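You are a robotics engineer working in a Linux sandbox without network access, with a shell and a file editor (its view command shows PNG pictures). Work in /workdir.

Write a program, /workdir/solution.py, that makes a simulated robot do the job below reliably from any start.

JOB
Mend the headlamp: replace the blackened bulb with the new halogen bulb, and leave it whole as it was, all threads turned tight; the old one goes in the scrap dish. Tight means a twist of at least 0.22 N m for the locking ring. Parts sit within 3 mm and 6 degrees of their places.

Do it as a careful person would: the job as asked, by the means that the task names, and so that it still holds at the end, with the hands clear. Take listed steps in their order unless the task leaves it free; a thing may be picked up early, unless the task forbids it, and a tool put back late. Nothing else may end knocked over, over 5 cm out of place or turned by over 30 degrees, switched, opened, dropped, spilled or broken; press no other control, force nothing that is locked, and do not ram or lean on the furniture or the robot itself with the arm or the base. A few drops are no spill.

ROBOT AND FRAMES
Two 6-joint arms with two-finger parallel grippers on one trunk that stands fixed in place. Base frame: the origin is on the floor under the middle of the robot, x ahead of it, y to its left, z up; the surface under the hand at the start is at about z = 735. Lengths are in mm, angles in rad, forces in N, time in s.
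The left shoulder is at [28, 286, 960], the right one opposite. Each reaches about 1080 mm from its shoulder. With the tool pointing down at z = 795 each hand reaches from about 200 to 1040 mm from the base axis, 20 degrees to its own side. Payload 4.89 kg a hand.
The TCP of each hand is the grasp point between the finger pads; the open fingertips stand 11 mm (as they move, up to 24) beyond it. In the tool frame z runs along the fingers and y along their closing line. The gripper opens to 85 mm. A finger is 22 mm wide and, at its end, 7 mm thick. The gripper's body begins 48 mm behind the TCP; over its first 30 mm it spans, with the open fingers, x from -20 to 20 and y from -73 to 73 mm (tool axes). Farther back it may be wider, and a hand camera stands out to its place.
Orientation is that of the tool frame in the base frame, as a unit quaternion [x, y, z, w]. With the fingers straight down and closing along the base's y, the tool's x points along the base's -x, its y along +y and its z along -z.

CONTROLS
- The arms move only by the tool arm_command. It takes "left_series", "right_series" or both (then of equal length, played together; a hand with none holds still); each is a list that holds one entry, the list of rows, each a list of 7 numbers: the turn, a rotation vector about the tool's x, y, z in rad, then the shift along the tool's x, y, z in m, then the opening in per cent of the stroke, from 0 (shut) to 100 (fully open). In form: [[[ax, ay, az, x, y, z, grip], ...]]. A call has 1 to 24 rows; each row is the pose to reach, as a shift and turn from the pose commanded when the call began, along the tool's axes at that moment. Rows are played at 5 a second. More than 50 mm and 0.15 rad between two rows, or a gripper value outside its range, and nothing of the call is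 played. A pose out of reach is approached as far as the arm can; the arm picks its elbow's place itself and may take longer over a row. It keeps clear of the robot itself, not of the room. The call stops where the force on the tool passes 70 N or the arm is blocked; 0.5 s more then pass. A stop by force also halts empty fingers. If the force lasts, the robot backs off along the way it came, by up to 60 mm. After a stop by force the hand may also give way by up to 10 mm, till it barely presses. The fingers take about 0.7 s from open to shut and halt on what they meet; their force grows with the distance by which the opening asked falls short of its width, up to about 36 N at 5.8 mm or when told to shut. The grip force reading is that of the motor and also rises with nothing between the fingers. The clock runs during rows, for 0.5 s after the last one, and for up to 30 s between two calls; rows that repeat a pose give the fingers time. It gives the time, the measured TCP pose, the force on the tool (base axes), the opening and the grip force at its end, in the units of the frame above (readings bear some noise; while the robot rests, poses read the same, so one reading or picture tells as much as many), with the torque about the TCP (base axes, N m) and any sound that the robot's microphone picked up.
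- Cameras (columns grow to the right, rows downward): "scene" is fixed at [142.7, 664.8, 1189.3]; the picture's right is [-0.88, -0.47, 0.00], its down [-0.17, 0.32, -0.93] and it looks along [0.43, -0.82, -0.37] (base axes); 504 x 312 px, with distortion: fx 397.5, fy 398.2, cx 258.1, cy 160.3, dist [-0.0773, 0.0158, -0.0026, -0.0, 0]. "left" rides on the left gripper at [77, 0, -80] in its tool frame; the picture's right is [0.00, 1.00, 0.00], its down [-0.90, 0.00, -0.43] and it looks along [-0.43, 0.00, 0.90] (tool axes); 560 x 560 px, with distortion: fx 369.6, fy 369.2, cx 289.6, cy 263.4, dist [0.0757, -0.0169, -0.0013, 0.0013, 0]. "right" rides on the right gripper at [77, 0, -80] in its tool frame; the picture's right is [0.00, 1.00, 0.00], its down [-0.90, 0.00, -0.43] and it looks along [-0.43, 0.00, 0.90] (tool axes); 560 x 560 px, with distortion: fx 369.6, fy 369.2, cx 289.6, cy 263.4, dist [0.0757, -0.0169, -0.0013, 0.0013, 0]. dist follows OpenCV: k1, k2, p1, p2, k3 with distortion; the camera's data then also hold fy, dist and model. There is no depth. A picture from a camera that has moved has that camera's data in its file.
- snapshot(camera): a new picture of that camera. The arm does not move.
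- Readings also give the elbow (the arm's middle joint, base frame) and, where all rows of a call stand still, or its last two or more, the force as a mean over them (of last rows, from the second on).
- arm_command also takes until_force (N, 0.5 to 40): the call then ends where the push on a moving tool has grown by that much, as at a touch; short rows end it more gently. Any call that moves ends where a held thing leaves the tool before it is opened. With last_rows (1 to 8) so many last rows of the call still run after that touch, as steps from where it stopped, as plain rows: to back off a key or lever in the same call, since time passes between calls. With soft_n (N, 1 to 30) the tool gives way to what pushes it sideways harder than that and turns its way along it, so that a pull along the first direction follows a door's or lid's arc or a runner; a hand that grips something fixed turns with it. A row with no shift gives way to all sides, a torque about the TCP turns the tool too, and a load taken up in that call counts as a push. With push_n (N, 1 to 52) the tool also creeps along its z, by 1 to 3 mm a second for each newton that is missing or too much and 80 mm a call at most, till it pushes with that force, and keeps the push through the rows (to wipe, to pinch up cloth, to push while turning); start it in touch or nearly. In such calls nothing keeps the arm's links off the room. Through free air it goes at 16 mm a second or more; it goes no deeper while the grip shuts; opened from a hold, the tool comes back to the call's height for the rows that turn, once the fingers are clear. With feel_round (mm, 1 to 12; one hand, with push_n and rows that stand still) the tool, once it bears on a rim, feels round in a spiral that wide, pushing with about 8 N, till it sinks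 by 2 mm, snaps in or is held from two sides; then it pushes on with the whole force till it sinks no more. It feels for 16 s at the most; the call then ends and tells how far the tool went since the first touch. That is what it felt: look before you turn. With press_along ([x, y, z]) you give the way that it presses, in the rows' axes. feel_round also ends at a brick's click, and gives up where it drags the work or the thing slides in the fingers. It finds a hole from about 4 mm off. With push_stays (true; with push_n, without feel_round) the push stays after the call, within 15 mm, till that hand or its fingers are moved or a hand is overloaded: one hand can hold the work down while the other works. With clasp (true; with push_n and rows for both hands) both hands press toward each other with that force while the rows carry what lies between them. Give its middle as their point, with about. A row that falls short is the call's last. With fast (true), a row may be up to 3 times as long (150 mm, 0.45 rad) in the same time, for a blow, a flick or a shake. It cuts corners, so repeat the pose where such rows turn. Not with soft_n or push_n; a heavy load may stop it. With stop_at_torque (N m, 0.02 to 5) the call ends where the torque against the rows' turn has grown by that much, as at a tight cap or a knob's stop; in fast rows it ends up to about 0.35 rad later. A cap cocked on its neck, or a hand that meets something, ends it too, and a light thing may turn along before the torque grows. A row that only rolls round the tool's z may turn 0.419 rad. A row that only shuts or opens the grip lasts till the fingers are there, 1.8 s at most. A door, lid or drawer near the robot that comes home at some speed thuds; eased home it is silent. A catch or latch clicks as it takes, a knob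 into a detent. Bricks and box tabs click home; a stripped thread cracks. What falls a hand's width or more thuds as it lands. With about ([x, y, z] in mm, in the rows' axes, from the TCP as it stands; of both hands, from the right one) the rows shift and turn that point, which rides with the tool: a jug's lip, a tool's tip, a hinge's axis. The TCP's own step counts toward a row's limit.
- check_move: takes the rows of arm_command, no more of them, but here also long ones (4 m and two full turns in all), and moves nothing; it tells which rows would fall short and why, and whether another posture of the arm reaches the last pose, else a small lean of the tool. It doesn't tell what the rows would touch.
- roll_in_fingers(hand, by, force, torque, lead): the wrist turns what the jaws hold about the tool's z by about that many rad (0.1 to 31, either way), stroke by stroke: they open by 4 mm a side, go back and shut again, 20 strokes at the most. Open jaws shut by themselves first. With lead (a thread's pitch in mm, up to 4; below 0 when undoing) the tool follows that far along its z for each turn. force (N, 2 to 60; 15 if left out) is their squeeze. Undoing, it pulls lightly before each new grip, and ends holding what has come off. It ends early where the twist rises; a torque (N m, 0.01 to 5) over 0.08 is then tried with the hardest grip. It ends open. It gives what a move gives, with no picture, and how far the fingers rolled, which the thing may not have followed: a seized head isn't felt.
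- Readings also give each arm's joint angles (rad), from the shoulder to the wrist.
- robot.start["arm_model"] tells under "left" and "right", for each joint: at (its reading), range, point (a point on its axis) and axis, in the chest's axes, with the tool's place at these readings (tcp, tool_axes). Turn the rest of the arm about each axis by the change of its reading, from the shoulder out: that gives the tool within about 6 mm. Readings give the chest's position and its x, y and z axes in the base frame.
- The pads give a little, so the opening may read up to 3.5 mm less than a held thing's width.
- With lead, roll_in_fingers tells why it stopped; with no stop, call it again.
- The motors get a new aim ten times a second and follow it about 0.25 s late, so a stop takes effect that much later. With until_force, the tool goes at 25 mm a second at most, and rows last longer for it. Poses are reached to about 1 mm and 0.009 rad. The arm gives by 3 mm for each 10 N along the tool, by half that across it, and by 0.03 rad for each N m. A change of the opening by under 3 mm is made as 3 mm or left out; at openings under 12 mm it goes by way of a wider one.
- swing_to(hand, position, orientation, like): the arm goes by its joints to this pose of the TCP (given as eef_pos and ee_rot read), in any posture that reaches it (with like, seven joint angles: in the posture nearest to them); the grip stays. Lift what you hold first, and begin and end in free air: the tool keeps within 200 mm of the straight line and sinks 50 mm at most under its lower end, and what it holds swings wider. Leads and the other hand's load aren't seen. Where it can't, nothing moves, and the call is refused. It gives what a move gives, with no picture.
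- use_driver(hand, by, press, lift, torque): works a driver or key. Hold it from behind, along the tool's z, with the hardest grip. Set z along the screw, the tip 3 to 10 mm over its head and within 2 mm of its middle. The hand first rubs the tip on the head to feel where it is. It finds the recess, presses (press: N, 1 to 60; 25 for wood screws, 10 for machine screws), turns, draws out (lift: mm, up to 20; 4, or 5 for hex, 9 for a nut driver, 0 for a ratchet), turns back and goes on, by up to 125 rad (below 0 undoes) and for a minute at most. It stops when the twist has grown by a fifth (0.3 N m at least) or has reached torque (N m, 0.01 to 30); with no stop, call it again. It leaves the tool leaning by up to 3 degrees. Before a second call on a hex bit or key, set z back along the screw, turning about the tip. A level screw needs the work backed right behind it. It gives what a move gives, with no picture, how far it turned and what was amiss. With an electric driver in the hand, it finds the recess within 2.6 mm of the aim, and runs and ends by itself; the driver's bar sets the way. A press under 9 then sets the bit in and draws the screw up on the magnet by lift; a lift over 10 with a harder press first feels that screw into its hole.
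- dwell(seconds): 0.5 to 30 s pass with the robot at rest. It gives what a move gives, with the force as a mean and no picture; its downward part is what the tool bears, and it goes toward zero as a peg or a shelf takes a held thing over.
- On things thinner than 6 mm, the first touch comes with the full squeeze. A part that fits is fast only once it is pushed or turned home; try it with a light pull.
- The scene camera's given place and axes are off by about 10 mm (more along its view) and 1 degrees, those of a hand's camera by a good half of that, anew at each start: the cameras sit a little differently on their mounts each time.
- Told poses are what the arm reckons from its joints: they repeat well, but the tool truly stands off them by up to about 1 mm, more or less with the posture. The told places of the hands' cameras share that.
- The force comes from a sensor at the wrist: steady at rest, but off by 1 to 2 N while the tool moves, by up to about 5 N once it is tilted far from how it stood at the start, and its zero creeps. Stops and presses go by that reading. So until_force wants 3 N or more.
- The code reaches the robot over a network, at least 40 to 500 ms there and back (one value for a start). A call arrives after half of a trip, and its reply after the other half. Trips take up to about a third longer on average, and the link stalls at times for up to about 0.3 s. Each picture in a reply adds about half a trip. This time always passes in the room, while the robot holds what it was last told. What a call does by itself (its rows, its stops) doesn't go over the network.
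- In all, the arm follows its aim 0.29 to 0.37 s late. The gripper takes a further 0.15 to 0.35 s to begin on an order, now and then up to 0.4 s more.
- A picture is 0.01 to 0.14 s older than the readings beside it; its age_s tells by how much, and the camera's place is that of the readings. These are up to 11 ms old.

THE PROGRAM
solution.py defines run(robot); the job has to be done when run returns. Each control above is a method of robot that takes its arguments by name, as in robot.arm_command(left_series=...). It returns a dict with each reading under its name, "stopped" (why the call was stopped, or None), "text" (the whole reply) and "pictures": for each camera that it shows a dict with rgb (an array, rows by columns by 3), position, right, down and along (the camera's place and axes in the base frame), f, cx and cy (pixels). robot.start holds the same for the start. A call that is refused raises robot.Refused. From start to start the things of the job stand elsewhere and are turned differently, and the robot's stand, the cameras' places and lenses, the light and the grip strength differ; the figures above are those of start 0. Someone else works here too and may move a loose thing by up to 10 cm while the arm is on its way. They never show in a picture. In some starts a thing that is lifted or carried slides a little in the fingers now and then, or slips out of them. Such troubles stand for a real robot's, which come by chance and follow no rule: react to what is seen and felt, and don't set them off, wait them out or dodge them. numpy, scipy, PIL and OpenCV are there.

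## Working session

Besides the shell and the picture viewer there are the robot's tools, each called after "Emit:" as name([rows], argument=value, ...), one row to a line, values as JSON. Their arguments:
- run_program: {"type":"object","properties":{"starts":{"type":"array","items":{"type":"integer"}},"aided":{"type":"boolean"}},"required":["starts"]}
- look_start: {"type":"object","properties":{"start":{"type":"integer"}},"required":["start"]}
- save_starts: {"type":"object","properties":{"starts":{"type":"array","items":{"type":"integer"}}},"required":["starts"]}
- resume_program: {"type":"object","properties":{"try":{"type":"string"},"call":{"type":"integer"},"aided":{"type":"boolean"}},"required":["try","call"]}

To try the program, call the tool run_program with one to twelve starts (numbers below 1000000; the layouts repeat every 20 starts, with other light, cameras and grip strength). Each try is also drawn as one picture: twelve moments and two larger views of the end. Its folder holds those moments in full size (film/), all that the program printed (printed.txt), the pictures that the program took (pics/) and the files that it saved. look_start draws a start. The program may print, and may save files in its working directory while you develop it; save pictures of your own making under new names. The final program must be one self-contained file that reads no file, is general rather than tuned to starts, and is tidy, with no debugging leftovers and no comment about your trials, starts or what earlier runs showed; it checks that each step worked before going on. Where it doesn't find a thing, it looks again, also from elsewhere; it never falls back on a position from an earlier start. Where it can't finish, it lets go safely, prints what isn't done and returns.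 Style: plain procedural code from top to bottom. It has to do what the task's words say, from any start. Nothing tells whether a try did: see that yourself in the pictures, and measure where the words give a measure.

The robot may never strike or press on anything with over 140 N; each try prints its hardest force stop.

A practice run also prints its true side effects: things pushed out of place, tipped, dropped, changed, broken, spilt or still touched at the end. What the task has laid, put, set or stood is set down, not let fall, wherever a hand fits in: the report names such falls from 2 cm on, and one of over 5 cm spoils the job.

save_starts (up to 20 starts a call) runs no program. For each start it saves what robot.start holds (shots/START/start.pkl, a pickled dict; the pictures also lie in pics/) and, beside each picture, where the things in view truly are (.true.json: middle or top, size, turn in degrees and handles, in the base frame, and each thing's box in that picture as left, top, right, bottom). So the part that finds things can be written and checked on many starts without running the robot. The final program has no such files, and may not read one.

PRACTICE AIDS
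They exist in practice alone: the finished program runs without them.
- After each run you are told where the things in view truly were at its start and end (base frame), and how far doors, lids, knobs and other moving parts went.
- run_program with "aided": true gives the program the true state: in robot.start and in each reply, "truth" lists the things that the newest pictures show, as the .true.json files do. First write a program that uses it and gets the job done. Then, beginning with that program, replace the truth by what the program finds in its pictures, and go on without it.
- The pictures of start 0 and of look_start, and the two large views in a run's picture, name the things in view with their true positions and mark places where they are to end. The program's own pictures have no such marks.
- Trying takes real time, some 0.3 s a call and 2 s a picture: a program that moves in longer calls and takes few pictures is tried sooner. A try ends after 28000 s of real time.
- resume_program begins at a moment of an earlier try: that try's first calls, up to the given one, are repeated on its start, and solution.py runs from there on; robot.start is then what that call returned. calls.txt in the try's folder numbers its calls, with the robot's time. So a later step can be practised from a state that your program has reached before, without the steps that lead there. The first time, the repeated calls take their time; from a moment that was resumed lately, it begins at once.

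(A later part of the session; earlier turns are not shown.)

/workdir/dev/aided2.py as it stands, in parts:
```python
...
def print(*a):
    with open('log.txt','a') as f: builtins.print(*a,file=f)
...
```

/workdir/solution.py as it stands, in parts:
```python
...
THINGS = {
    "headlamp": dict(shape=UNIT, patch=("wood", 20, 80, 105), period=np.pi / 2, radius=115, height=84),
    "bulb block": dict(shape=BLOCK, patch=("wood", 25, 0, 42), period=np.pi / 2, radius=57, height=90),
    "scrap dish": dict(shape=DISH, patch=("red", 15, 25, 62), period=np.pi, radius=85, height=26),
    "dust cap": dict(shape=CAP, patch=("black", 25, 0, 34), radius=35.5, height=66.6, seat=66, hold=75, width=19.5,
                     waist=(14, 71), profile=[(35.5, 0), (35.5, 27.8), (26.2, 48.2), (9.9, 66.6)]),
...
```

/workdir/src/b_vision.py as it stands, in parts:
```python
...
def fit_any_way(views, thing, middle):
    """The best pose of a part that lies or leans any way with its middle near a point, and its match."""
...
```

```bash
cd /workdir && sed -n 200,640p solution.py
```

```text
    return seen


def cover(view, thing, pose):
    """Mask a part out of a picture."""
    patch = np.zeros_like(view["covered"])
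    cv2.fillConvexPoly(patch, cv2.convexHull(project(view, hull(thing, pose)).astype(np.int32)), 1)
    view["covered"] |= cv2.dilate(patch, np.ones((9, 9), np.uint8))


def inside(shape, p, margin=0.4):
    r, z = np.hypot(p[..., 0], p[..., 1]), p[..., 2]
    hit = np.zeros(r.shape, bool)
    for bore, radius, z0, z1 in shape.get("tubes", []) + shape.get("hidden", []):
        hit |= (r < radius - margin) & (r >= bore + margin * (bore > 0)) & (z > z0 + margin) & (z < z1 - margin)
    for x, y, dx, dy, z0, z1 in shape.get("boxes", []):
        hit |= (abs(p[..., 0] - x) < dx - margin) & (abs(p[..., 1] - y) < dy - margin) & (z > z0 + margin) & (z < z1 - margin)
    return hit


def hides(shape, points, eye):
    """Which points a shape hides from an eye, all in the shape's frame."""
    rays = points[:, None] + unit(eye - points)[:, None] * np.geomspace(0.8, 170, 48)[:, None]
    return inside(shape, rays).any(1)


def outline(shape, eye):
    """Points and directions along the edges of a shape that an eye sees, in the shape's frame."""
    points, ways = [], []
    for r, z in shape.get("rims", []):
        a = np.linspace(0, 2 * np.pi, int(np.clip(2.5 * r, 24, 90)), endpoint=False)
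        points.append(np.stack([r * np.cos(a), r * np.sin(a), z + 0 * a], 1))
        ways.append(np.stack([-np.sin(a), np.cos(a), 0 * a], 1))
    lines, far = list(shape.get("lines", [])), np.hypot(eye[0], eye[1])
    for _, r, z0, z1 in shape.get("tubes", []):
        if far > r and z1 - z0 > 4:
            for a in heading(eye) + np.array([-1, 1]) * np.arccos(r / far):
                lines.append([(r * np.cos(a), r * np.sin(a), z) for z in (z0, z1)])
    for a, b in np.array(lines, float).reshape(-1, 2, 3):
        count = int(np.clip(np.linalg.norm(b - a) / 2.2, 2, 24))
        points.append(a + np.linspace(0.12, 0.88, count)[:, None] * (b - a))
        ways.append(np.tile(unit(b - a), (count, 1)))
    points, ways = np.concatenate(points), np.concatenate(ways)
    seen = ~hides(shape, points, eye)
    return points[seen], ways[seen]


def edges_in_view(view, shape, pose):
    """The shape's edge points that show in the picture: base frame, pixels, and normals in the picture."""
    (pos, rot), eye = pose, camera(view)[0]
    points, ways = outline(shape, (eye - pos) @ rot)
    points, ways = points @ rot.T + pos, ways @ rot.T
    seen = in_sight(view, points)
    for other, (foot, axes) in view["others"]:
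        seen &= ~hides(other, (points - foot) @ axes, (eye - foot) @ axes)
    points, ways = points[seen], ways[seen]
    uv = project(view, points)
    along = unit(project(view, points + 0.5 * ways) - uv)
    return points, uv, np.stack([-along[:, 1], along[:, 0]], 1)


def nearest_edges(view, uv, normal, reach):
    """For each point, the way along its normal to an edge of the picture, and how clear that edge is."""
    d = np.arange(-reach - 1, reach + 1.01, 0.5)
    profile = sample(view["image"], uv[:, None] + d[:, None] * normal[:, None])
    slope, d = np.linalg.norm(profile[:, 2:] - profile[:, :-2], axis=2), d[1:-1]
    peak = (slope[:, 1:-1] >= slope[:, 2:]) & (slope[:, 1:-1] > slope[:, :-2])
    merit = peak * np.minimum(slope[:, 1:-1], 0.1) * np.exp(-(d[1:-1] / reach) ** 2)
    i, j = np.arange(len(uv)), merit.argmax(1) + 1
    a, b, c = slope[i, j - 1], slope[i, j], slope[i, j + 1]
    shift = d[j] + np.clip(0.25 * (a - c) / np.minimum(a - 2 * b + c, -1e-6), -0.5, 0.5)
    return shift, np.where(merit.max(1) > 0, np.clip((b - 0.012) / 0.05, 0, 1), 0)


def edge_maps(view):
    """The picture's edge strength for each of twelve directions of the normal."""
    if "edges" not in view:
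        gx, gy = cv2.Sobel(view["image"], cv2.CV_32F, 1, 0) / 8, cv2.Sobel(view["image"], cv2.CV_32F, 0, 1) / 8
        xx, yy, xy = (gx * gx).sum(2), (gy * gy).sum(2), (gx * gy).sum(2)
        a = (np.arange(12) * np.pi / 6).astype(np.float32)[:, None, None]
        across = np.sqrt(2.5 * np.maximum((xx - yy) * np.cos(a) + 2 * xy * np.sin(a) - 0.6 * (xx + yy), 0))
        view["edges"] = np.clip((across - 0.008) / 0.04, 0, 1)
    return view["edges"]


def directions(normal):
    return np.round(np.arctan2(normal[:, 1], normal[:, 0]) / np.pi * 12).astype(int) % 12


def best_shift(view, uv, normal, span):
    """The shift in pixels, up to span, that puts most of the points on edges."""
    maps = edge_maps(view)
    total = np.zeros((2 * span + 1, 2 * span + 1), np.float32)
    for k, (u, v) in zip(directions(normal), np.round(uv).astype(int)):
        u0, u1 = max(u - span, 0), min(u + span + 1, maps.shape[2])
        v0, v1 = max(v - span, 0), min(v + span + 1, maps.shape[1])
        total[v0 - v + span:v1 - v + span, u0 - u + span:u1 - u + span] += maps[k, v0:v1, u0:u1]
    total = cv2.GaussianBlur(total, (0, 0), 1.0)
    v, u = np.unravel_index(total.argmax(), total.shape)
    return np.array([u - span, v - span], float)


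def match(view, shape, pose):
    """The share of the shape's outline that the picture bears out, from 0 to 1."""
    _, uv, normal = edges_in_view(view, shape, pose)
    if len(uv) < max(20, 0.25 * len(outline(shape, (camera(view)[0] - pose[0]) @ pose[1])[0])):
        return 0.0
    shift, clear = nearest_edges(view, uv, normal, 3)
    u, v = np.round(uv + shift[:, None] * normal).astype(int).T
    return float(np.mean(np.minimum(2 * edge_maps(view)[directions(normal), v, u], 1) * (clear > 0) / (1 + (shift / 1.5) ** 4)))


def fit(views, shape, pose, slack, reaches, axes=EYE, pivot=0.0, mount_slack=None):
    """Move a shape till its outline lies on the pictures' edges; gives its pose and the poorest match.

    slack is how freely it may shift along and turn about the axes, round the point at height pivot.
    Edges are sought within each of the reaches (pixels) in turn. With mount_slack the camera is fitted too.
    """
    slack = np.r_[slack, np.zeros(6) if mount_slack is None else mount_slack]
    free, moved = np.flatnonzero(slack), np.zeros(12)
    pos, rot = np.array(pose[0], float), pose[1]
    for reach in reaches:
        middle = pos + pivot * rot[:, 2]
        normal_matrix, pull = np.eye(len(free)), -moved[free] / slack[free]
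        for view in views:
            points, uv, normal = edges_in_view(view, shape, (pos, rot))
            if len(uv) < 20:
                continue
            if reach > 10:
                jump = best_shift(view, uv, normal, reach)
                shift, weight = nearest_edges(view, uv + jump, normal, 4)
                shift, weight = shift + normal @ jump, weight / (1 + (shift / 3) ** 2) ** 2
            else:
                shift, weight = nearest_edges(view, uv, normal, reach)
                weight = weight / (1 + (2 * shift / reach) ** 2) ** 2
            columns = []
            for step in 1e-3 * np.diag(slack)[free]:
                tried = points + axes @ step[:3] + np.cross(axes @ step[3:6], points - middle)
                columns.append(1e3 * ((project(view, tried, step[6:]) - uv) * normal).sum(1))
            weighted = np.array(columns) * 0.3 * weight
            normal_matrix += weighted @ np.array(columns).T
            pull += weighted @ shift
        step = np.zeros(12)
        step[free] = np.linalg.solve(normal_matrix, pull) * slack[free]
        moved += step
        rot = turn(axes @ step[3:6]) @ rot
        pos = middle + axes @ step[:3] - pivot * rot[:, 2]
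        for view in views:
            view["mount"] = view["mount"] + step[6:]
    return (pos, rot), min(match(view, shape, (pos, rot)) for view in views)


def colour_masks(view):
    """Which pixels have each of the things' colours, judged against the grey of the table."""
    if "colours" not in view:
        logs = np.log(view["rgb"] + 0.02)
        plain = (np.ptp(logs, axis=2) < 0.25) & (logs[..., 1] > -1.2)
        r, g, b = np.moveaxis(logs - np.median(logs[plain] if plain.any() else logs.reshape(-1, 3), 0), 2, 0)
        warm, sunny, bright = r - g, g - b, np.maximum(np.maximum(r, g), b)
        busy = edge_maps(view).max(0) > 0.25
        view["colours"] = dict(red=(warm > 0.3) & (sunny < 0.5 * warm),
                               wood=(warm > 0.08) & (sunny > 0.12) & (warm > 0.4 * sunny) & (warm < 1.6 * sunny),
                               brass=(sunny > 0.2) & (warm < 0.55 * sunny) & (bright > -0.4),
                               blue=(b - r > 0.25) & (b - g > 0.18), black=bright < -0.6, busy=busy,
                               bare=(abs(warm) < 0.12) & (abs(sunny) < 0.14) & (abs(bright) < 0.5) & ~busy)
    return view["colours"]


def colour_map(view, colour, height=0.0):
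    """Where over the table's grid the picture shows a colour at a given height."""
    points = GRID + height * UP
    mask = colour_masks(view)[colour].astype(np.float32)
    return sample(mask, project(view, points))[..., 0] * in_sight(view, points)


def sightings(views, patch, heights, region=1.0):
    """Points at some heights over a region of the table where most pictures show such a patch, the likeliest first."""
    colour, _, inner, outer = patch
    steps = np.arange(-int((outer + 30) / CELL), int((outer + 30) / CELL) + 1) * CELL
    r = np.hypot(*np.meshgrid(steps, steps))
    on, off = (r >= inner) & (r <= outer), ((r > outer + 15) & (r < outer + 30)) | (r < inner - 25)
    shown = [np.median([colour_map(view, colour, height) for view in views], 0) for height in heights]
    score = np.array([cv2.filter2D(layer, -1, on / on.sum() - off / off.sum()) for layer in shown]) * region
    points, found = np.array([GRID + height * UP for height in heights]), []
    while len(found) < 6 and score.max() > 0.15:
        found.append(points[np.unravel_index(score.argmax(), score.shape)])
        score[:, np.linalg.norm((GRID - found[-1])[..., :2], axis=2) < outer] = 0
    return found


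def detect(view, thing, shape):
    """The best pose of a thing that stands on the table anywhere in the picture, and its match."""
    best, period, height = (None, 0.0), thing.get("period", 0.0), thing["patch"][1]
    slack = [30, 30, view["doubt"], 0, 0, 0.2 if period else 0]
    for point in sightings([view], thing["patch"], [height]):
        for angle in np.arange(-period / 2, period / 2 - 0.01, np.pi / 12) if period else [0.0]:
            found = fit([view], shape, (point - height * UP, yaw(angle)), slack, [20, 6, 4, 3])
            if found[1] > best[1] and apart(found[0][0], point) < 35:
                best = found
    return best


def coloured(view, thing, pose):
    """The share of a part's whole outline that shows in the picture with the part's colour beside it."""
    uv = np.round(edges_in_view(view, thing["shape"], pose)[1]).astype(int)
    mask = cv2.dilate(colour_masks(view)[thing["patch"][0]].astype(np.uint8), np.ones((5, 5), np.uint8))
    return mask[uv[:, 1], uv[:, 0]].sum() / len(outline(thing["shape"], (camera(view)[0] - pose[0]) @ pose[1])[0])


def fit_any_way(views, thing, middle):
    """The best pose of a part that lies or leans any way with its middle near a point, and its match."""
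    half, slack = thing["height"] / 2, [10, 10, 10, 0.2, 0.2, 0.2]

    def tried(pose, reaches):
        pose, score = fit(views, thing["shape"], pose, slack, reaches, pivot=half)
        rests = -6 < hull(thing, pose)[:, 2].min() - TABLE < (5 if thing is A_BULB else 120)
        return pose, score * (rests and min(coloured(view, thing, pose) for view in views) > 0.5)

    leanings = [EYE, pitch(np.pi)] + [yaw(way * np.pi / 6) @ pitch(angle) for way in range(12) for angle in (0.5, 1.27, 1.9, 2.4)]
    rough = sorted((tried((middle - half * rot[:, 2], rot), [40, 12, 6]) for rot in leanings), key=lambda found: -found[1])
    return max((tried(pose, [8, 6, 4, 4, 3, 2]) for pose, _ in rough[:10]), key=lambda found: found[1])



# ---------------------------------------------------------------- what is known while the job runs

state = {}      # the robot, its last reading, the sounds heard, the map of bare table
arms = {}       # per hand: commanded pose, grip, camera mount, the part held, its width and its pose in the tool frame
places = {}     # last known pose of each thing
carrier = {}    # for a part that sits in its seat: the thing that carries it


def begin(robot):
    for memory in (state, arms, places, carrier):
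        memory.clear()
    state.update(robot=robot, reading=robot.start, heard="", bare=np.zeros(GRID.shape[:2], bool), bulb_turn=None,
                 cramped=False)
    for hand in SIDE:
        arms[hand] = dict(aim=measured(hand), trust=1, grip=100.0, mount=np.zeros(6), holds=None, width=0.0, held=None)
    carrier.update({name: "bulb block" if name == "new bulb" else "headlamp" for name in PARTS})


def require(condition, trouble):
    if not condition:
        raise RuntimeError(trouble)


def measured(hand):
    reading = state["reading"]
    return np.array(reading[hand + "_eef_pos"], float), Rotation.from_quat(reading[hand + "_ee_rot"]).as_matrix()


def opening(hand):
    return state["reading"][hand + "_opening"]


def seat_height(name, base):
    return BULB_IN_BLOCK if base == "bulb block" else THINGS[name]["seat"]


def parts_on(base):
    return [name for name in carrier if carrier[name] == base]


def parked():
    return [name for name in PARTS if name in places and name not in carrier and THINGS[name] is not A_BULB]


def is_lost(name):
    return name not in places and name not in carrier


def full_shape(name, without=None):
    """A thing together with the parts that it carries."""
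    parts = [(THINGS[part]["shape"], seat_height(part, name)) for part in parts_on(name) if part != without]
    return stack((THINGS[name]["shape"], 0), *parts)


def held_pose(hand, tool=None):
    (pos, rot), (offset, twist) = tool or measured(hand), arms[hand]["held"]
    return pos + rot @ offset, rot @ twist


def note_hold(hand, pose):
    pos, rot = measured(hand)
    arms[hand]["held"] = rot.T @ (pose[0] - pos), rot.T @ pose[1]


def load_underside(hand, rot):
    """From the TCP, with the tool turned so, to the point under the held part's middle and level with its lowest point."""
    points = hull(THINGS[arms[hand]["holds"]], held_pose(hand, (np.zeros(3), rot)))
    low, high = points.min(0), points.max(0)
    return np.r_[(low + high)[:2] / 2, low[2]]


def slant(hand):
    """How far the held part leans when the fingers point down."""
    return lean(DOWN @ arms[hand]["held"][1])


def lies_across(hand):
    return slant(hand) > LEANING


def tool_for(hand, pose):
    """The pose of the tool that brings the held part to a given pose."""
    offset, twist = arms[hand]["held"]
    rot = pose[1] @ twist.T
    return pose[0] - rot @ offset, rot


# ---------------------------------------------------------------- moving

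def take_reading(hand, reply, disturbed):
    """Keep a reply; after a stop or a press the hand's commanded pose is taken from the reading."""
    state["reading"] = reply
    state["heard"] += " " + str(reply.get("heard") or "")
    if disturbed:
        arms[hand].update(aim=measured(hand), trust=0)


def check_hold(hand):
    """Notice a part that has slipped out, by the fingers having shut."""
    name = arms[hand]["holds"]
    if "left the tool" in (state["reading"]["stopped"] or ""):
        take_reading(hand, state["robot"].dwell(seconds=1), True)
    if name and opening(hand) < 5:
        arms[hand]["holds"] = None
        del places[name]
        raise RuntimeError(f"the {name} slipped out of the fingers")


def downward(hand):
    """The way down, in the axes of the hand's rows."""
    return [float(v) for v in arms[hand]["aim"][1].T @ -UP]


def rows_to(hand, pos, rot, step):
    start, axes = arms[hand]["aim"]
    shift, twist = axes.T @ (pos - start), Rotation.from_matrix(axes.T @ rot).as_rotvec()
    count = max(1, int(np.ceil(max(np.linalg.norm(shift) / step, np.linalg.norm(twist) / 0.14))))
    return [[*map(float, np.r_[twist, shift / 1000] * i / count), arms[hand]["grip"]] for i in range(1, count + 1)]


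def move(hand, pos=None, rot=None, gap=None, step=40.0, rest=0, **options):
    """Go straight to a pose, with the fingers gap mm apart; gives why it was stopped, or None."""
    arm = arms[hand]
    pos, rot = arm["aim"][0] if pos is None else np.array(pos, float), arm["aim"][1] if rot is None else rot
    if gap is not None:
        arm["grip"] = float(np.clip(gap / 0.85, 0, 100))
    while True:
        rows = rows_to(hand, pos, rot, step)
        last = len(rows) + rest <= 24
        rows = rows + rows[-1:] * rest if last else rows[:min(len(rows) - 1, 24)]
        reply = state["robot"].arm_command(**{hand + "_series": [rows]}, **options)
        start, axes = arm["aim"]
        arm["aim"] = start + axes @ np.array(rows[-1][3:6]) * 1000, axes @ turn(rows[-1][:3])
        take_reading(hand, reply, reply["stopped"] or "push_n" in options)
        check_hold(hand)
        if last or reply["stopped"]:
            return reply["stopped"]


def fly(hand, pos=None, rot=None, gap=None):
    """A move through free air, where the reading also corrects the record of the commanded pose."""
    arm = arms[hand]
    for _ in range(2):
        start, stopped = arm["aim"], move(hand, pos, rot, gap, rest=1)
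        if stopped and "blocked" in stopped:
            move(hand, *start, until_force=10)
        require(not stopped, f"the {hand} hand was stopped on its way")
        (pos, rot), (now_pos, now_rot) = arm["aim"], measured(hand)
        shift, twist = now_pos - pos, Rotation.from_matrix(now_rot @ rot.T).as_rotvec()
        short = max(np.linalg.norm(shift), 100 * np.linalg.norm(twist))
        arm["trust"] = 1 if short > 2.5 else min(arm["trust"] + 1, 3)
        arm["aim"] = pos + shift / arm["trust"], turn(twist / arm["trust"]) @ rot
        if short < 4:
            return
    require(short < 15, f"the {hand} hand did not get where it was sent")


def within_reach(hand, *poses):
    """Whether the arm can go through these poses in turn."""
    start, axes = arms[hand]["aim"]
    rows = [[*map(float, np.r_[Rotation.from_matrix(axes.T @ rot).as_rotvec(), axes.T @ (pos - start) / 1000]),
             arms[hand]["grip"]] for pos, rot in poses]
    return "fall short" not in state["robot"].check_move(**{hand + "_series": [rows]})["text"]


def clear_height(hand, rot):
    """The height of the TCP at which the hand and its load pass over all the things."""
    tops = [THINGS[n]["seat"] + THINGS[n]["height"] for n in PARTS if carrier.get(n) == "headlamp" or is_lost(n)]
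    hangs = -load_underside(hand, rot)[2] if arms[hand]["holds"] else 0
    return TABLE + max([THINGS["bulb block"]["height"]] + tops) + 18 + max(hangs, 30)


def rise(hand):
    pos, rot = arms[hand]["aim"]
    if pos[2] < clear_height(hand, rot) - 2:
        fly(hand, [pos[0], pos[1], clear_height(hand, rot)])


def travel(hand, pos, rot, gap=None):
    """Go up and over the things to above a place, unwinding the wrist if the short way round is barred."""
    rise(hand)
    axes = arms[hand]["aim"][1]
    wound = SIDE[hand] * state["reading"][hand + "_joint angles"][6]
    twist = Rotation.from_matrix(axes.T @ rot).as_rotvec()[2]
    if abs(wound - twist) > np.pi:
        fly(hand, rot=axes @ yaw(wound))
    fly(hand, [pos[0], pos[1], max(pos[2], clear_height(hand, rot))], rot, gap)


def stand_aside(hand):
    rise(hand)
    pos = arms[hand]["aim"][0]
    travel(hand, [min(pos[0], 480), pos[1], max(pos[2], 1040)], DOWN, None if arms[hand]["holds"] else 85)
    travel(hand, [400, 460 * SIDE[hand], 1100], DOWN)


# ---------------------------------------------------------------- finding things

def measure_hold(hand, view):
    """See how the held part sits in the fingers, also if it has slid or tipped between them."""
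    thing, pose, axes = THINGS[arms[hand]["holds"]], held_pose(hand), view["tool"][1]
    shape, spin = (KEYED_BULB, 0.1) if thing is A_BULB else (thing["shape"], 0)
    pivot, play = thing["hold"] - 18, 0.4 + abs(opening(hand) - thing["width"]) / 2
    best = fit([view], shape, pose, [2, 0.4, 0, 0.002, 0.004, 0], [12, 5, 3, 2], axes, pivot)
    for sideways, tip in ((0.15, 0.0), (8, 0.0), (8, -0.15), (8, 0.15), (8, -0.3), (8, 0.3)):
        middle, rot = pose[0] + pivot * pose[1][:, 2], turn(tip * axes[:, 1]) @ pose[1]
        slid = fit([view], shape, (middle - pivot * rot[:, 2], rot), [sideways, play, 8, 0.02, 0.15, spin],
                   [36, 12, 6, 4, 3, 2], axes, pivot)
        if slid[1] > best[1] + (0.06 if slid[0][0][2] < pose[0][2] else 0.14):
            best = slid
        if best[1] > 0.62:
            break
    if best[1] > 0.4:
        note_hold(hand, best[0])


def look(hand):
```

```bash
cd /workdir && sed -n 640,1000p solution.py
```

```text
def look(hand):
    """Take a picture with a hand's camera; a held part is measured in it and then masked out."""
    arm = arms[hand]
    view = make_view(state["robot"].snapshot(camera=hand)["pictures"][hand], arm["mount"], measured(hand), opening(hand))
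    if arm["holds"]:
        if not lies_across(hand):
            measure_hold(hand, view)
        cover(view, THINGS[arm["holds"]], held_pose(hand))
    return view


def bulb_turn(view, pose, base):
    """Turn a bulb's pose about its axis till the three blades fit the picture; keyed, it stands square to its base."""
    blades = dict(lines=BLADES, hidden=BULB["tubes"] + BULB["hidden"], boxes=BULB["boxes"])
    tries = [fit([view], KEYED_BULB, (pose[0], pose[1] @ yaw(angle)), [0.2, 0.2, 0, 0, 0, 0.08], [4, 2], pose[1])[0]
             for angle in np.radians(np.arange(0, 360, 8))]
    pos, rot = max(tries, key=lambda tried: match(view, blades, tried))
    skew = wrap(heading(rot[:, 0]) - heading(places[base][1][:, 0]), np.pi / 2)
    return pos, rot @ yaw(-skew) if abs(skew) < 0.06 else rot


def track(view, name):
    """Measure a thing anew at or near its last known place; tells whether the picture shows it."""
    thing, base = THINGS[name], carrier.get(name)
    if base:
        if not track(view, base):
            return False
        view = {**view, "others": [(full_shape(base, without=name), places[base])]}
        home = places[base][0] + seat_height(name, base) * UP
        pose, score = fit([view], thing["shape"], (home, EYE), [1, 1, 0.4, 0.005, 0.005, 0], [5, 3, 2])
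        if thing is A_BULB and score > SEEN:
            pose = bulb_turn(view, pose, base)
    else:
        shape, (pos, rot) = full_shape(name), places[name]
        last, slack = ([pos[0], pos[1], TABLE], yaw(heading(rot[:, 0]))), [20, 20, view["doubt"], 0, 0, 0.1 * ("period" in thing)]
        pose, score = max((fit([view], shape, last, slack, [reach, 8, 5, 3, 2]) for reach in (24, 8)), key=lambda found: found[1])
        if score < SURE:
            elsewhere = detect(view, thing, shape)
            if elsewhere[1] > score + 0.05 and apart(elsewhere[0][0], pos) < 160:
                pose, score = elsewhere
    if score > SEEN:
        places[name] = pose
    return score > SEEN


def search(hand, name):
    """Look for a thing from one high place after another; what is seen must show again from above it."""
    side, last = SIDE[hand], places.get(name)
    lookouts = [(400, 130 * side), (400, -130 * side), (400, 380 * side), (520, 0), (300, 0), (520, 300 * side)]
    if last:
        lookouts.sort(key=lambda spot: apart(spot, last[0] - [100, 0, 0]))
    for x, y in lookouts:
        travel(hand, [x, y, 1150], DOWN)
        view = look(hand)
        state["bare"] |= colour_map(view, "bare") > 0.5
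        pose, score = detect(view, THINGS[name], full_shape(name))
        if score > SEEN and pose[0][0] < 820:
            travel(hand, [np.clip(pose[0][0] - 30, 300, 700), pose[0][1], 1050], DOWN)
            places[name] = pose
            if track(look(hand), name) and apart(places[name][0], pose[0]) < 25:
                return
    places.pop(name, None)
    if last and name not in PARTS:
        places[name] = last
    raise RuntimeError(f"the {name} is nowhere to be seen")


def look_at(hand, name):
    """Hover high over a thing till it is seen below the hand; gives that picture."""
    for _ in range(4):
        pos = places[name][0]
        travel(hand, pos + [-40, 0, 210], DOWN)
        view = look(hand)
        if not track(view, name):
            search(hand, name)
        elif apart(places[name][0], pos) < 20:
            return view
    raise RuntimeError(f"the {name} is not where it should be")


def calibrate(hand):
    """Find how a hand's camera really sits, from views of the headlamp with the wrist turned."""
    if "headlamp" not in places:
        search(hand, "headlamp")
    shape, views, score = full_shape("headlamp"), [], 0.0
    pose = np.r_[places["headlamp"][0][:2], TABLE], places["headlamp"][1]
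    for dx, dy, z, angle in ((-40, 0, 300, 0), (0, 70, 240, 0), (0, 0, 190, 1.6), (0, 0, 180, 0), (0, 0, 190, -1.6)):
        travel(hand, pose[0] + [dx, dy, z], yaw(angle) @ DOWN, 85)
        views.append({**look(hand), "mount": views[-1]["mount"] if views else arms[hand]["mount"]})
        pose, score = fit(views, shape, pose, [10, 10, 0, 0, 0, 0.05], [30, 14, 8, 5], mount_slack=MOUNT_SLACK)
        if score < 0.45:
            break
    pose, score = fit(views, shape, pose, [10, 10, 0, 0, 0, 0.05], [4, 3, 2, 2], mount_slack=MOUNT_SLACK)
    if score < SEEN:
        del places["headlamp"]
        raise RuntimeError(f"the {hand} camera's pictures of the headlamp do not agree")
    places["headlamp"] = pose
    arms[hand]["mount"] = views[0]["mount"]


# ---------------------------------------------------------------- picking up and setting down

def neighbours(name):
    """Middle and radius of all the other things that stand on the table."""
    busy = [name, *carrier, *[arm["holds"] for arm in arms.values()]]
    return [(places[other][0], THINGS[other]["radius"]) for other in places if other not in busy]


def grip_pose(name):
    """Where the tool takes an upright part, turned so that the fingers keep off its neighbours."""
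    pos, thing = places[name][0], THINGS[name]

    def merit(angle):
        tips = [pos + yaw(angle) @ [0, side * (thing["width"] / 2 + 25), 0] for side in (-1, 1)]
        return min([25] + [apart(tip, middle) - radius for tip in tips for middle, radius in neighbours(name)]) - 4 * abs(angle)

    angle = 0.0 if name in carrier else max(np.radians(np.arange(-90, 91, 15)), key=merit)
    return pos + thing["hold"] * UP, yaw(angle) @ DOWN


def find_part(hand, name):
    """Hover over a part till it is seen right under the open fingers."""
    base = carrier.get(name)
    for _ in range(5):
        if base:
            places[name] = places[base][0] + seat_height(name, base) * UP, EYE
        pos, rot = grip_pose(name)
        travel(hand, pos + 55 * UP, rot, 85)
        if not track(look(hand), name):
            search(hand, base or name)
        elif apart(places[name][0], pos) < 12:
            return
    raise RuntimeError(f"the {name} is not where it should be")


def shut_on(hand, name, pose, tool, width):
    """Slide the open fingers over a part that has a given pose, and shut them; the cap's soft skirt gives in the grip."""
    pos, rot = tool
    fly(hand, pos - 28 * rot[:, 2], rot, width + 22)
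    move(hand, pos, step=6, until_force=5)
    tcp, axes = measured(hand)
    require((pos - tcp) @ axes[:, 2] < 2, f"the fingers met something on the way to the {name}")
    move(hand, gap=0, rest=2)
    give = 50 if name == "dust cap" and lean(pose[1]) > LEANING else 3.5
    require(-give < opening(hand) - width < 3.5, f"the fingers missed the {name}")
    places[name] = pose
    arms[hand].update(holds=name, width=width, held=(axes.T @ (pose[0] - tcp) * [1, 0, 1], axes.T @ pose[1]))


def grasp(hand, name):
    """Find an upright part and take it from above."""
    find_part(hand, name)
    pos, rot = grip_pose(name)
    fly(hand, pos + 48 * UP, rot)
    require(track(look(hand), name) and apart(places[name][0], pos) < 8, f"the {name} has moved")
    shut_on(hand, name, places[name], (grip_pose(name)[0], rot), THINGS[name]["width"])


def release(hand):
    places[arms[hand]["holds"]] = held_pose(hand)
    arms[hand]["holds"] = None
    move(hand, gap=arms[hand]["width"] + 20, rest=2)


def upright(hand, foot, angle=None):
    """The tool pose that stands the held part at a place, turned to an angle if that matters."""
    rot = DOWN @ arms[hand]["held"][1]
    rot = align(rot[:, 2], UP) @ rot if angle is None else yaw(angle)
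    return tool_for(hand, (np.array(foot, float), rot))


def touch_down(hand, pos, rot, force=4.0):
    """Lower the hand till its load bears on something; gives how far above pos that was."""
    if not move(hand, pos + 10 * UP, rot, step=6, until_force=force + 1):
        move(hand, pos - 6 * UP, step=2.5, until_force=force)
    return measured(hand)[0][2] - pos[2]


def room_for(name):
    """For each place on the table, how far the bare table reaches all round it."""
    room = cv2.distanceTransform(cv2.medianBlur(state["bare"].astype(np.uint8), 3), cv2.DIST_L2, 5) * CELL
    for middle, radius in neighbours(name):
        room = np.minimum(room, np.linalg.norm((GRID - middle)[..., :2], axis=2) - radius)
    return room


def free_spot(name, near, wanted):
    """A place for a part near a point, and rather before than behind it, if possible with the room wanted."""
    room, x = room_for(name), GRID[..., 0]
    cost = np.linalg.norm(GRID - near, axis=2) + 8 * np.maximum(wanted - room, 0)
    cost += 3 * np.maximum(290 - x, 0) + np.maximum(x - near[0], 0)
    best = np.unravel_index(cost.argmin(), cost.shape)
    require(room[best] > THINGS[name]["radius"] + 5, f"there is no room on the table for the {name}")
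    return GRID[best]


def let_go_at(hand, spot, rests):
    """Release a part if it rests on the spot, or else count that spot as taken."""
    if not rests:
        state["bare"] &= np.linalg.norm(GRID - spot, axis=2) > 30
        raise RuntimeError(f"the {arms[hand]['holds']} did not come to rest where it should")
    release(hand)


def park(hand):
    """Stand the held part on a free part of the table."""
    name = arms[hand]["holds"]
    spot = free_spot(name, places["headlamp"][0], 65)
    travel(hand, *upright(hand, spot))
    look(hand)
    let_go_at(hand, spot, abs(touch_down(hand, *upright(hand, spot))) < 4)
    rise(hand)
    require(track(look(hand), name), f"the {name} does not stand where it was put")


def red_floor(view):
    """The share of the scrap dish's floor that shows red in a picture; a bulb covers a tenth of it."""
    pos, rot = places["scrap dish"]
    floor = np.stack(np.meshgrid(np.arange(-46, 47), np.arange(-56, 57), [10]), -1)[:, :, 0] @ rot.T + pos
    red = sample(colour_masks(view)["red"].astype(np.float32), project(view, floor))[..., 0]
    return np.average(red, weights=in_sight(view, floor) + 1e-6)


def tilt_over(hand, spot, tilt):
    """Hold the part over a spot with the wrist leaning to the left; gives the picture from there."""
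    for angle in np.radians([115, 100, 85, 70, 130]):
        level, tool = yaw(angle) @ DOWN, yaw(angle) @ pitch(tilt) @ DOWN
        pos = spot - load_underside(hand, tool)
        if within_reach(hand, (arms[hand]["aim"][0], level), (pos + 90 * UP, tool), (pos - 8 * UP, tool)):
            fly(hand, rot=level)
            fly(hand, pos + 70 * UP, tool)
            return look(hand)
    raise RuntimeError(f"the place for the {arms[hand]['holds']} is out of reach")


def feel_in(hand):
    """Feel round for the hole under a part that has come to bear on its rim."""
    move(hand, rest=3, push_n=8, feel_round=3, press_along=downward(hand))


def lay_down(hand, spot):
    """Lower the held part onto the spot below it as it hangs, and let it settle."""
    name, tool = arms[hand]["holds"], arms[hand]["aim"][1]
    pos = spot - load_underside(hand, tool)
    if 5 < touch_down(hand, pos, tool, 3) < 20 and name == "new bulb":
        feel_in(hand)
    gap = measured(hand)[0][2] - pos[2]
    let_go_at(hand, spot, gap < 7 and (gap > -3.5 or lies_across(hand)))
    del places[name]
    fly(hand, arms[hand]["aim"][0] + 100 * UP)
    fly(hand, spot + [-40, 0, 210], align(tool[:, 2], -UP) @ tool, 85)


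def put_down(hand):
    """Set the held part on the table: a bulb on its side, any other part as it hangs."""
    name = arms[hand]["holds"]
    if THINGS[name] is A_BULB or lies_across(hand):
        spot = free_spot(name, places["headlamp"][0] - [120, 100, 0], 120)
        travel(hand, spot + [-40, 0, 210], DOWN)
        tilt_over(hand, spot, 0.0 if lies_across(hand) else 0.9)
        lay_down(hand, spot)
    else:
        park(hand)


def put_away(hand):
    """Lay the old bulb in the dish, stand the new one in its block, and set any other part on the table."""
    name = arms[hand]["holds"]
    if name == "old bulb":
        look_at(hand, "scrap dish")
        spot = places["scrap dish"][0] + 4 * UP
        require(red_floor(tilt_over(hand, spot, 0.0 if lies_across(hand) else 0.9)) > 0.8, "the scrap dish has moved")
        lay_down(hand, spot)
    elif name == "new bulb" and slant(hand) < 1.05:
        look_at(hand, "bulb block")
        spot = places["bulb block"][0] + BULB_IN_BLOCK * UP
        tilt_over(hand, spot, slant(hand))
        lay_down(hand, spot)
        carrier[name] = "bulb block"
    elif name != "new bulb" and hand == "right" and lies_across(hand):
        turn_over()
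    else:
        put_down(hand)


# ---------------------------------------------------------------- picking up what has slipped out

def back_in_seat(hand, name):
    """Whether a part has dropped straight into a seat; it then counts as sitting there."""
    for base in ["bulb block"] * (name == "new bulb") + ["headlamp"]:
        travel(hand, places[base][0] + (seat_height(name, base) + THINGS[name]["hold"] + 55) * UP, DOWN, 85)
        carrier[name] = base
        if track(look(hand), name):
            return True
        del carrier[name]
    return False


def examine(hand, name, middle):
    """Fit a part to two close pictures of a point; gives the pose and its match."""
    others = [(full_shape(other), places[other]) for other in places if other not in carrier and other != name
              and apart(places[other][0], middle) < THINGS[other]["radius"] + 40]
    views = []
    for side in (-50, 50):
        travel(hand, middle + [0, side, 110], DOWN, 85)
        views.append({**look(hand), "others": others})
    pose, score = fit_any_way(views, THINGS[name], middle)
    return pose, score


def find_fallen(hand, name):
    """Look for a part before and beside the headlamp, wherever its colour shows; a bulb only on the bare table."""
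    thing, lamp, views = THINGS[name], places["headlamp"][0], []
    for side in (200, 0, -200):
        travel(hand, [max(lamp[0] - 130, 300), lamp[1] + SIDE[hand] * (side + 60), 1150], DOWN, 85)
        views.append(look(hand))
    region = (abs(GRID[..., 1] - lamp[1]) < 400) & (GRID[..., 0] > 220) & (GRID[..., 0] < lamp[0] + 130)
    if thing is A_BULB:
        for view in views:
            for other in parked():
                cover(view, THINGS[other], places[other])
        middles = sightings(views, thing["patch"], [18], region & (room_for(name) > 8))
    else:
        middles = sightings(views, thing["patch"], range(10, 120, 15), region)
    best = (None, 0.0)
    for middle in middles[:4]:
        best = max(best, examine(hand, name, middle), key=lambda found: found[1])
        if best[1] > SEEN:
            break
    require(best[1] > 0.36, f"the {name} is nowhere to be seen")
    return best[0]


def make_way(hand, name, pose):
    """Move the parked parts that stand too near to where a fallen part is to be gripped."""
    crowding = [other for other in parked() if apart(places[other][0], pose[0]) < 85]
    places[name] = pose
    try:
        for other in crowding:
            grasp(hand, other)
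            park(hand)
    finally:
        del places[name]


def fallen_grip(name, foot, rot):
    """Tool pose and width for taking a part along its axis if it only leans, else across it."""
    thing, axis = THINGS[name], rot[:, 2]
    if lean(rot) <= LEANING:
        return (foot + thing["hold"] * axis, align(UP, axis) @ DOWN), thing["width"]
    if thing is A_BULB:
        tool = yaw(heading(-axis)) @ pitch(-0.45 if name == "new bulb" and not state["cramped"] else 0) @ DOWN
    else:
        tool = yaw(heading(axis) if lean(rot) < 3 else 0) @ DOWN
    height, width = thing["waist"]
    return (foot + height * axis - (fingertip(width) - 8) * tool[:, 2], tool), width


def pick_up_fallen(hand, name):
    """Find a fallen part and take it. Where a tilted hand has found no room, the next try comes straight down."""
    pose = find_fallen(hand, name)
```

```bash
cd /workdir && sed -n 1000,1250p solution.py
```

```text
    pose = find_fallen(hand, name)
    (pos, tool), width = fallen_grip(name, *pose)
    make_way(hand, name, (pos, pose[1]))
    state["cramped"] = not state["cramped"]
    travel(hand, pos - 50 * tool[:, 2], tool, width + 22)
    require(not move(hand, pos - 28 * tool[:, 2], step=6, until_force=6), f"the hand met something over the {name}")
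    shut_on(hand, name, pose, (pos, tool), width)
    state["cramped"] = False


def turn_over():
    """Pass a part that lies across the right hand to the left one, which takes it by its top and stands it up."""
    name, facing = arms["right"]["holds"], yaw(1.05)
    travel("right", [530, 60, 1080], facing @ DOWN)
    fly("right", rot=facing @ pitch(-slant("right") / 2) @ DOWN)
    foot, rot = held_pose("right")
    pos, tool = foot + THINGS[name]["hold"] * rot[:, 2], align(UP, rot[:, 2]) @ facing @ yaw(-np.pi / 2) @ DOWN
    try:
        fly("left", pos - 110 * tool[:, 2], tool)
        shut_on("left", name, (foot, rot), (pos, tool), THINGS[name]["width"])
        release("right")
    finally:
        for hand in ("right", "left"):
            move(hand, arms[hand]["aim"][0] - 80 * arms[hand]["aim"][1][:, 2])
            stand_aside(hand)
    park("left")
    stand_aside("left")


# ---------------------------------------------------------------- taking the headlamp apart

def hold_board():
    """Press a corner of the headlamp's board down with the left hand's shut fingers."""
    pos, rot = places["headlamp"]
    angle = 0.75 * np.pi + wrap(heading(rot[:, 0]), np.pi / 2)
    out, tool = yaw(angle)[:, 0], yaw(angle - np.pi) @ pitch(-0.49) @ DOWN
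    corner = pos + 105 * out + 20 * UP - tool @ [11, 0, fingertip(0)]
    travel("left", corner + 60 * out, tool, 0)
    fly("left", corner + 25 * UP)
    require(abs(touch_down("left", corner, tool, 5)) < 5, "the left hand did not find the headlamp's board")
    move("left", rest=6, push_n=28, push_stays=True, press_along=downward("left"))


def pull_off_cap():
    pos = arms["right"]["aim"][0]
    try:
        hold_board()
        stopped = move("right", pos + 30 * UP, step=2.5)
        require(not stopped and measured("right")[0][2] > pos[2] + 24, "the dust cap does not come off")
    finally:
        arms["left"].update(aim=measured("left"), trust=0)
        move("left", arms["left"]["aim"][0] + [-15, 15, 60])
        stand_aside("left")


def roll(**options):
    """Turn the locking ring between the right hand's fingers; gives why that ended."""
    arm = arms["right"]
    arm["holds"] = None
    reply = state["robot"].roll_in_fingers(hand="right", **options)
    take_reading("right", reply, True)
    arm["grip"] = 0.0 if opening("right") < THINGS["locking ring"]["width"] + 4 else opening("right") / 0.85
    return reply["stopped"] or ""


def unscrew_ring():
    for _ in range(5):
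        if "come off" in roll(by=-14, force=40, lead=-2, torque=0.8):
            arms["right"].update(holds="locking ring", held=(np.array([0, 0, THINGS["locking ring"]["hold"]]), DOWN))
            return
    raise RuntimeError("the locking ring does not come off its thread")


def fetch(hand, name):
    """Get a part into a hand, freeing it if it is fast. A fallen part is stood up first, the new bulb in its block."""
    for other, arm in arms.items():
        if arm["holds"] and (other, arm["holds"]) != (hand, name):
            put_down(other)
            stand_aside(other)
    for _ in range(3):
        fallen = is_lost(name) and not back_in_seat(hand, name)
        if fallen:
            pick_up_fallen(hand, name)
        elif not arms[hand]["holds"]:
            grasp(hand, name)
        if name == "old bulb" or not (lies_across(hand) or fallen and name == "new bulb"):
            break
        put_away(hand)
    require(arms[hand]["holds"], f"the {name} does not stay upright")
    if name == "dust cap" and name in carrier:
        pull_off_cap()
    if name == "locking ring" and name in carrier:
        unscrew_ring()
    carrier.pop(name, None)


def take_off(name):
    """Take the cap, the ring or the collar off the headlamp and stand it on the table."""
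    fetch("right", name)
    park("right")


def scrap_old_bulb():
    stand_aside("right")
    if not (is_lost("old bulb") and red_floor(look_at("left", "scrap dish")) < 0.96):
        fetch("left", "old bulb")
        if state["bulb_turn"] is None:
            state["bulb_turn"] = heading(places["old bulb"][1][:, 0]) - heading(places["headlamp"][1][:, 0])
        put_away("left")
        require(red_floor(look_at("left", "scrap dish")) < 0.96, "the old bulb is not in the scrap dish")
    places["old bulb"] = places["scrap dish"]
    stand_aside("left")


# ---------------------------------------------------------------- putting it together

def seat(name):
    """Lower the part in the right hand onto the headlamp; the ring comes to rest on the start of its thread."""
    height = THINGS[name]["seat"] + (5 if name == "locking ring" else 0)
    play = 3.5 if name == "dust cap" else 1.5

    def target():
        pos, rot = places["headlamp"]
        return upright("right", pos + height * UP, heading(rot[:, 0]) + state["bulb_turn"] if name == "new bulb" else None)

    def gap():
        return measured("right")[0][2] - target()[0][2]

    for _ in range(4):
        pos, rot = target()
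        travel("right", pos, rot)
        if not track(look("right"), "headlamp"):
            search("right", "headlamp")
        elif apart(target()[0], pos) < 5:
            break
    else:
        raise RuntimeError("the headlamp is not where it should be")
    pos, rot = target()
    require(not move("right", pos + 22 * UP, rot, step=6, rest=1, until_force=5), f"the {name} met something over its seat")
    track(look("right"), "headlamp")
    require(apart(target()[0], pos) < 4, "the headlamp has moved")
    if touch_down("right", *target()) > play:
        look("right")
    if gap() > play:
        feel_in("right")
    require(-5 < gap() < play + 0.7, f"the {name} does not come to rest in its seat")
    carrier[name] = "headlamp"


def tighten_ring():
    """Screw the ring down till it resists a firm twist, with a new grip if it has slid in the fingers."""
    slid = arms["right"]["held"][0][2] - THINGS["locking ring"]["hold"]
    if slid > 2:
        release("right")
        move("right", arms["right"]["aim"][0] - slid * UP, step=4, rest=1)
    for _ in range(4):
        ended = roll(by=17, force=30, lead=2, torque=0.38)
        if ended:
            break
    move("right", gap=68, rest=1)
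    require("torque asked for" in ended, "the locking ring is not tight")


def press_cap_home():
    for force in (18, 30, 42, 52):
        if "snap" in state["heard"]:
            break
        move("right", rest=6, push_n=force, press_along=downward("right"))
    require("snap" in state["heard"], "the dust cap did not snap on")


def put_on(name):
    """Fetch a part, seat it on the headlamp, make it fast and see that it sits right."""
    fetch("right", name)
    state["heard"] = ""
    seat(name)
    if name == "dust cap":
        press_cap_home()
    if name == "locking ring":
        tighten_ring()
    else:
        release("right")
    find_part("right", name)
    require(apart(places[name][0], places["headlamp"][0]) < 2, f"the {name} sits askew")


# ---------------------------------------------------------------- the job

def survey():
    for hand, other, name in (("left", "right", "scrap dish"), ("right", "left", "bulb block")):
        stand_aside(other)
        calibrate(hand)
        search(hand, name)


def clear_hands():
    """After a trouble: open the hands that hold nothing loose, and take both out of the way."""
    for hand, arm in arms.items():
        if arm["holds"] in carrier:
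            arm["holds"] = None
        if not arm["holds"]:
            move(hand, gap=min(85, opening(hand) + 25), rest=2)
        stand_aside(hand)


def empty_hands(put):
    for hand, arm in arms.items():
        if arm["holds"]:
            put(hand)
            stand_aside(hand)


def attempt(title, step, *arguments):
    """Try a step up to five times, the third time with a new grip; tells whether it was done."""
    for number in range(5):
        try:
            if number:
                clear_hands()
            if number == 2:
                empty_hands(put_away)
            step(*arguments)
            return True
        except Exception as trouble:
            print(f"Trying to {title}: {trouble}.")
    return False


def leave_off():
    clear_hands()
    empty_hands(put_down)


def run(robot):
    begin(robot)
    steps = [("find the things", survey),
             ("take off the dust cap", take_off, "dust cap"),
             ("unscrew the locking ring", take_off, "locking ring"),
             ("take off the pressure collar", take_off, "pressure collar"),
             ("put the old bulb in the scrap dish", scrap_old_bulb),
             ("fit the new bulb", put_on, "new bulb"),
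             ("fit the pressure collar", put_on, "pressure collar"),
             ("screw the locking ring tight", put_on, "locking ring"),
             ("press on the dust cap", put_on, "dust cap")]
    while steps and attempt(*steps[0]):
        del steps[0]
    attempt("take the hands away", leave_off)
    print("Not done: " + "; ".join(step[0] for step in steps) + "." if steps else "The headlamp is mended.")
```

```bash
cd /workdir && cat build.py && grep -n -A3 "pose, score = fit_any_way" src/*.py && tail -5 src/b_vision.py | cat -A | cut -c1-80 && head -4 src/c_motion.py | cat -A | cut -c1-80
```

```text
import sys,re
s=''.join(open(f'/workdir/src/{n}.py').read() for n in ('a_head','b_vision','c_motion','d_job'))
if 'final' in sys.argv:
    s='\n'.join(l for l in s.split('\n') if not re.match(r'\s*(log|keep)\(',l))
else: s+=open('/workdir/src/dbg.py').read()
open('/workdir/solution.py','w').write(s); compile(s,'solution.py','exec'); print(len(s.split('\n')),'lines')
src/d_job.py:212:    pose, score = fit_any_way(views, THINGS[name], middle)
src/d_job.py-213-    log("examine", name, score, middle, pose[0], np.degrees(lean(pose[1])), hull(THINGS[name], pose)[:, 2].min() - TABLE)
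src/d_job.py-214-    return pose, score
src/d_job.py-215-
    leanings = [EYE, pitch(np.pi)] + [yaw(way * np.pi / 6) @ pitch(angle) for wa
    rough = sorted((tried((middle - half * rot[:, 2], rot), [40, 12, 6]) for rot
    return max((tried(pose, [8, 6, 4, 4, 3, 2]) for pose, _ in rough[:10]), key=
$
$
$
# ---------------------------------------------------------------- what is known
$
state = {}      # the robot, its last reading, the sounds heard, the map of bare
```

```bash
cd /workdir && python3 - <<'E'
import re
p='src/d_job.py'; s=open(p).read()
old=s[s.index("    pose, score = fit_any_way(views, THINGS[name], middle)"):s.index("    return pose, score\n", s.index("fit_any_way(views, THINGS[name], middle)"))+len("    return pose, score\n")]
s=s.replace(old,"    return fit_any_way(views, THINGS[name], middle)\n"); open(p,'w').write(s)
p='src/b_vision.py'; s=open(p).read(); open(p,'w').write(s.rstrip('\n')+'\n\n')
E
python3 build.py final && python3 tmp/lint.py && python3 - <<'E'
import re
s=open('/workdir/solution.py').read()
print('triple blanks', len(re.findall(r'\n\n\n\n',s)))
print([w for w in ('truth','open(','pickle','np.load','imwrite','start0') if w in s])
E
cp solution.py solution_final_a.py.bak; md5sum solution.py
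```

```text
1245 lines
unused top: ['run']
dups []
long []
['log(']
triple blanks 0
[]
aeb7ae8e84adbd29779bdfe828a10460  solution.py
```

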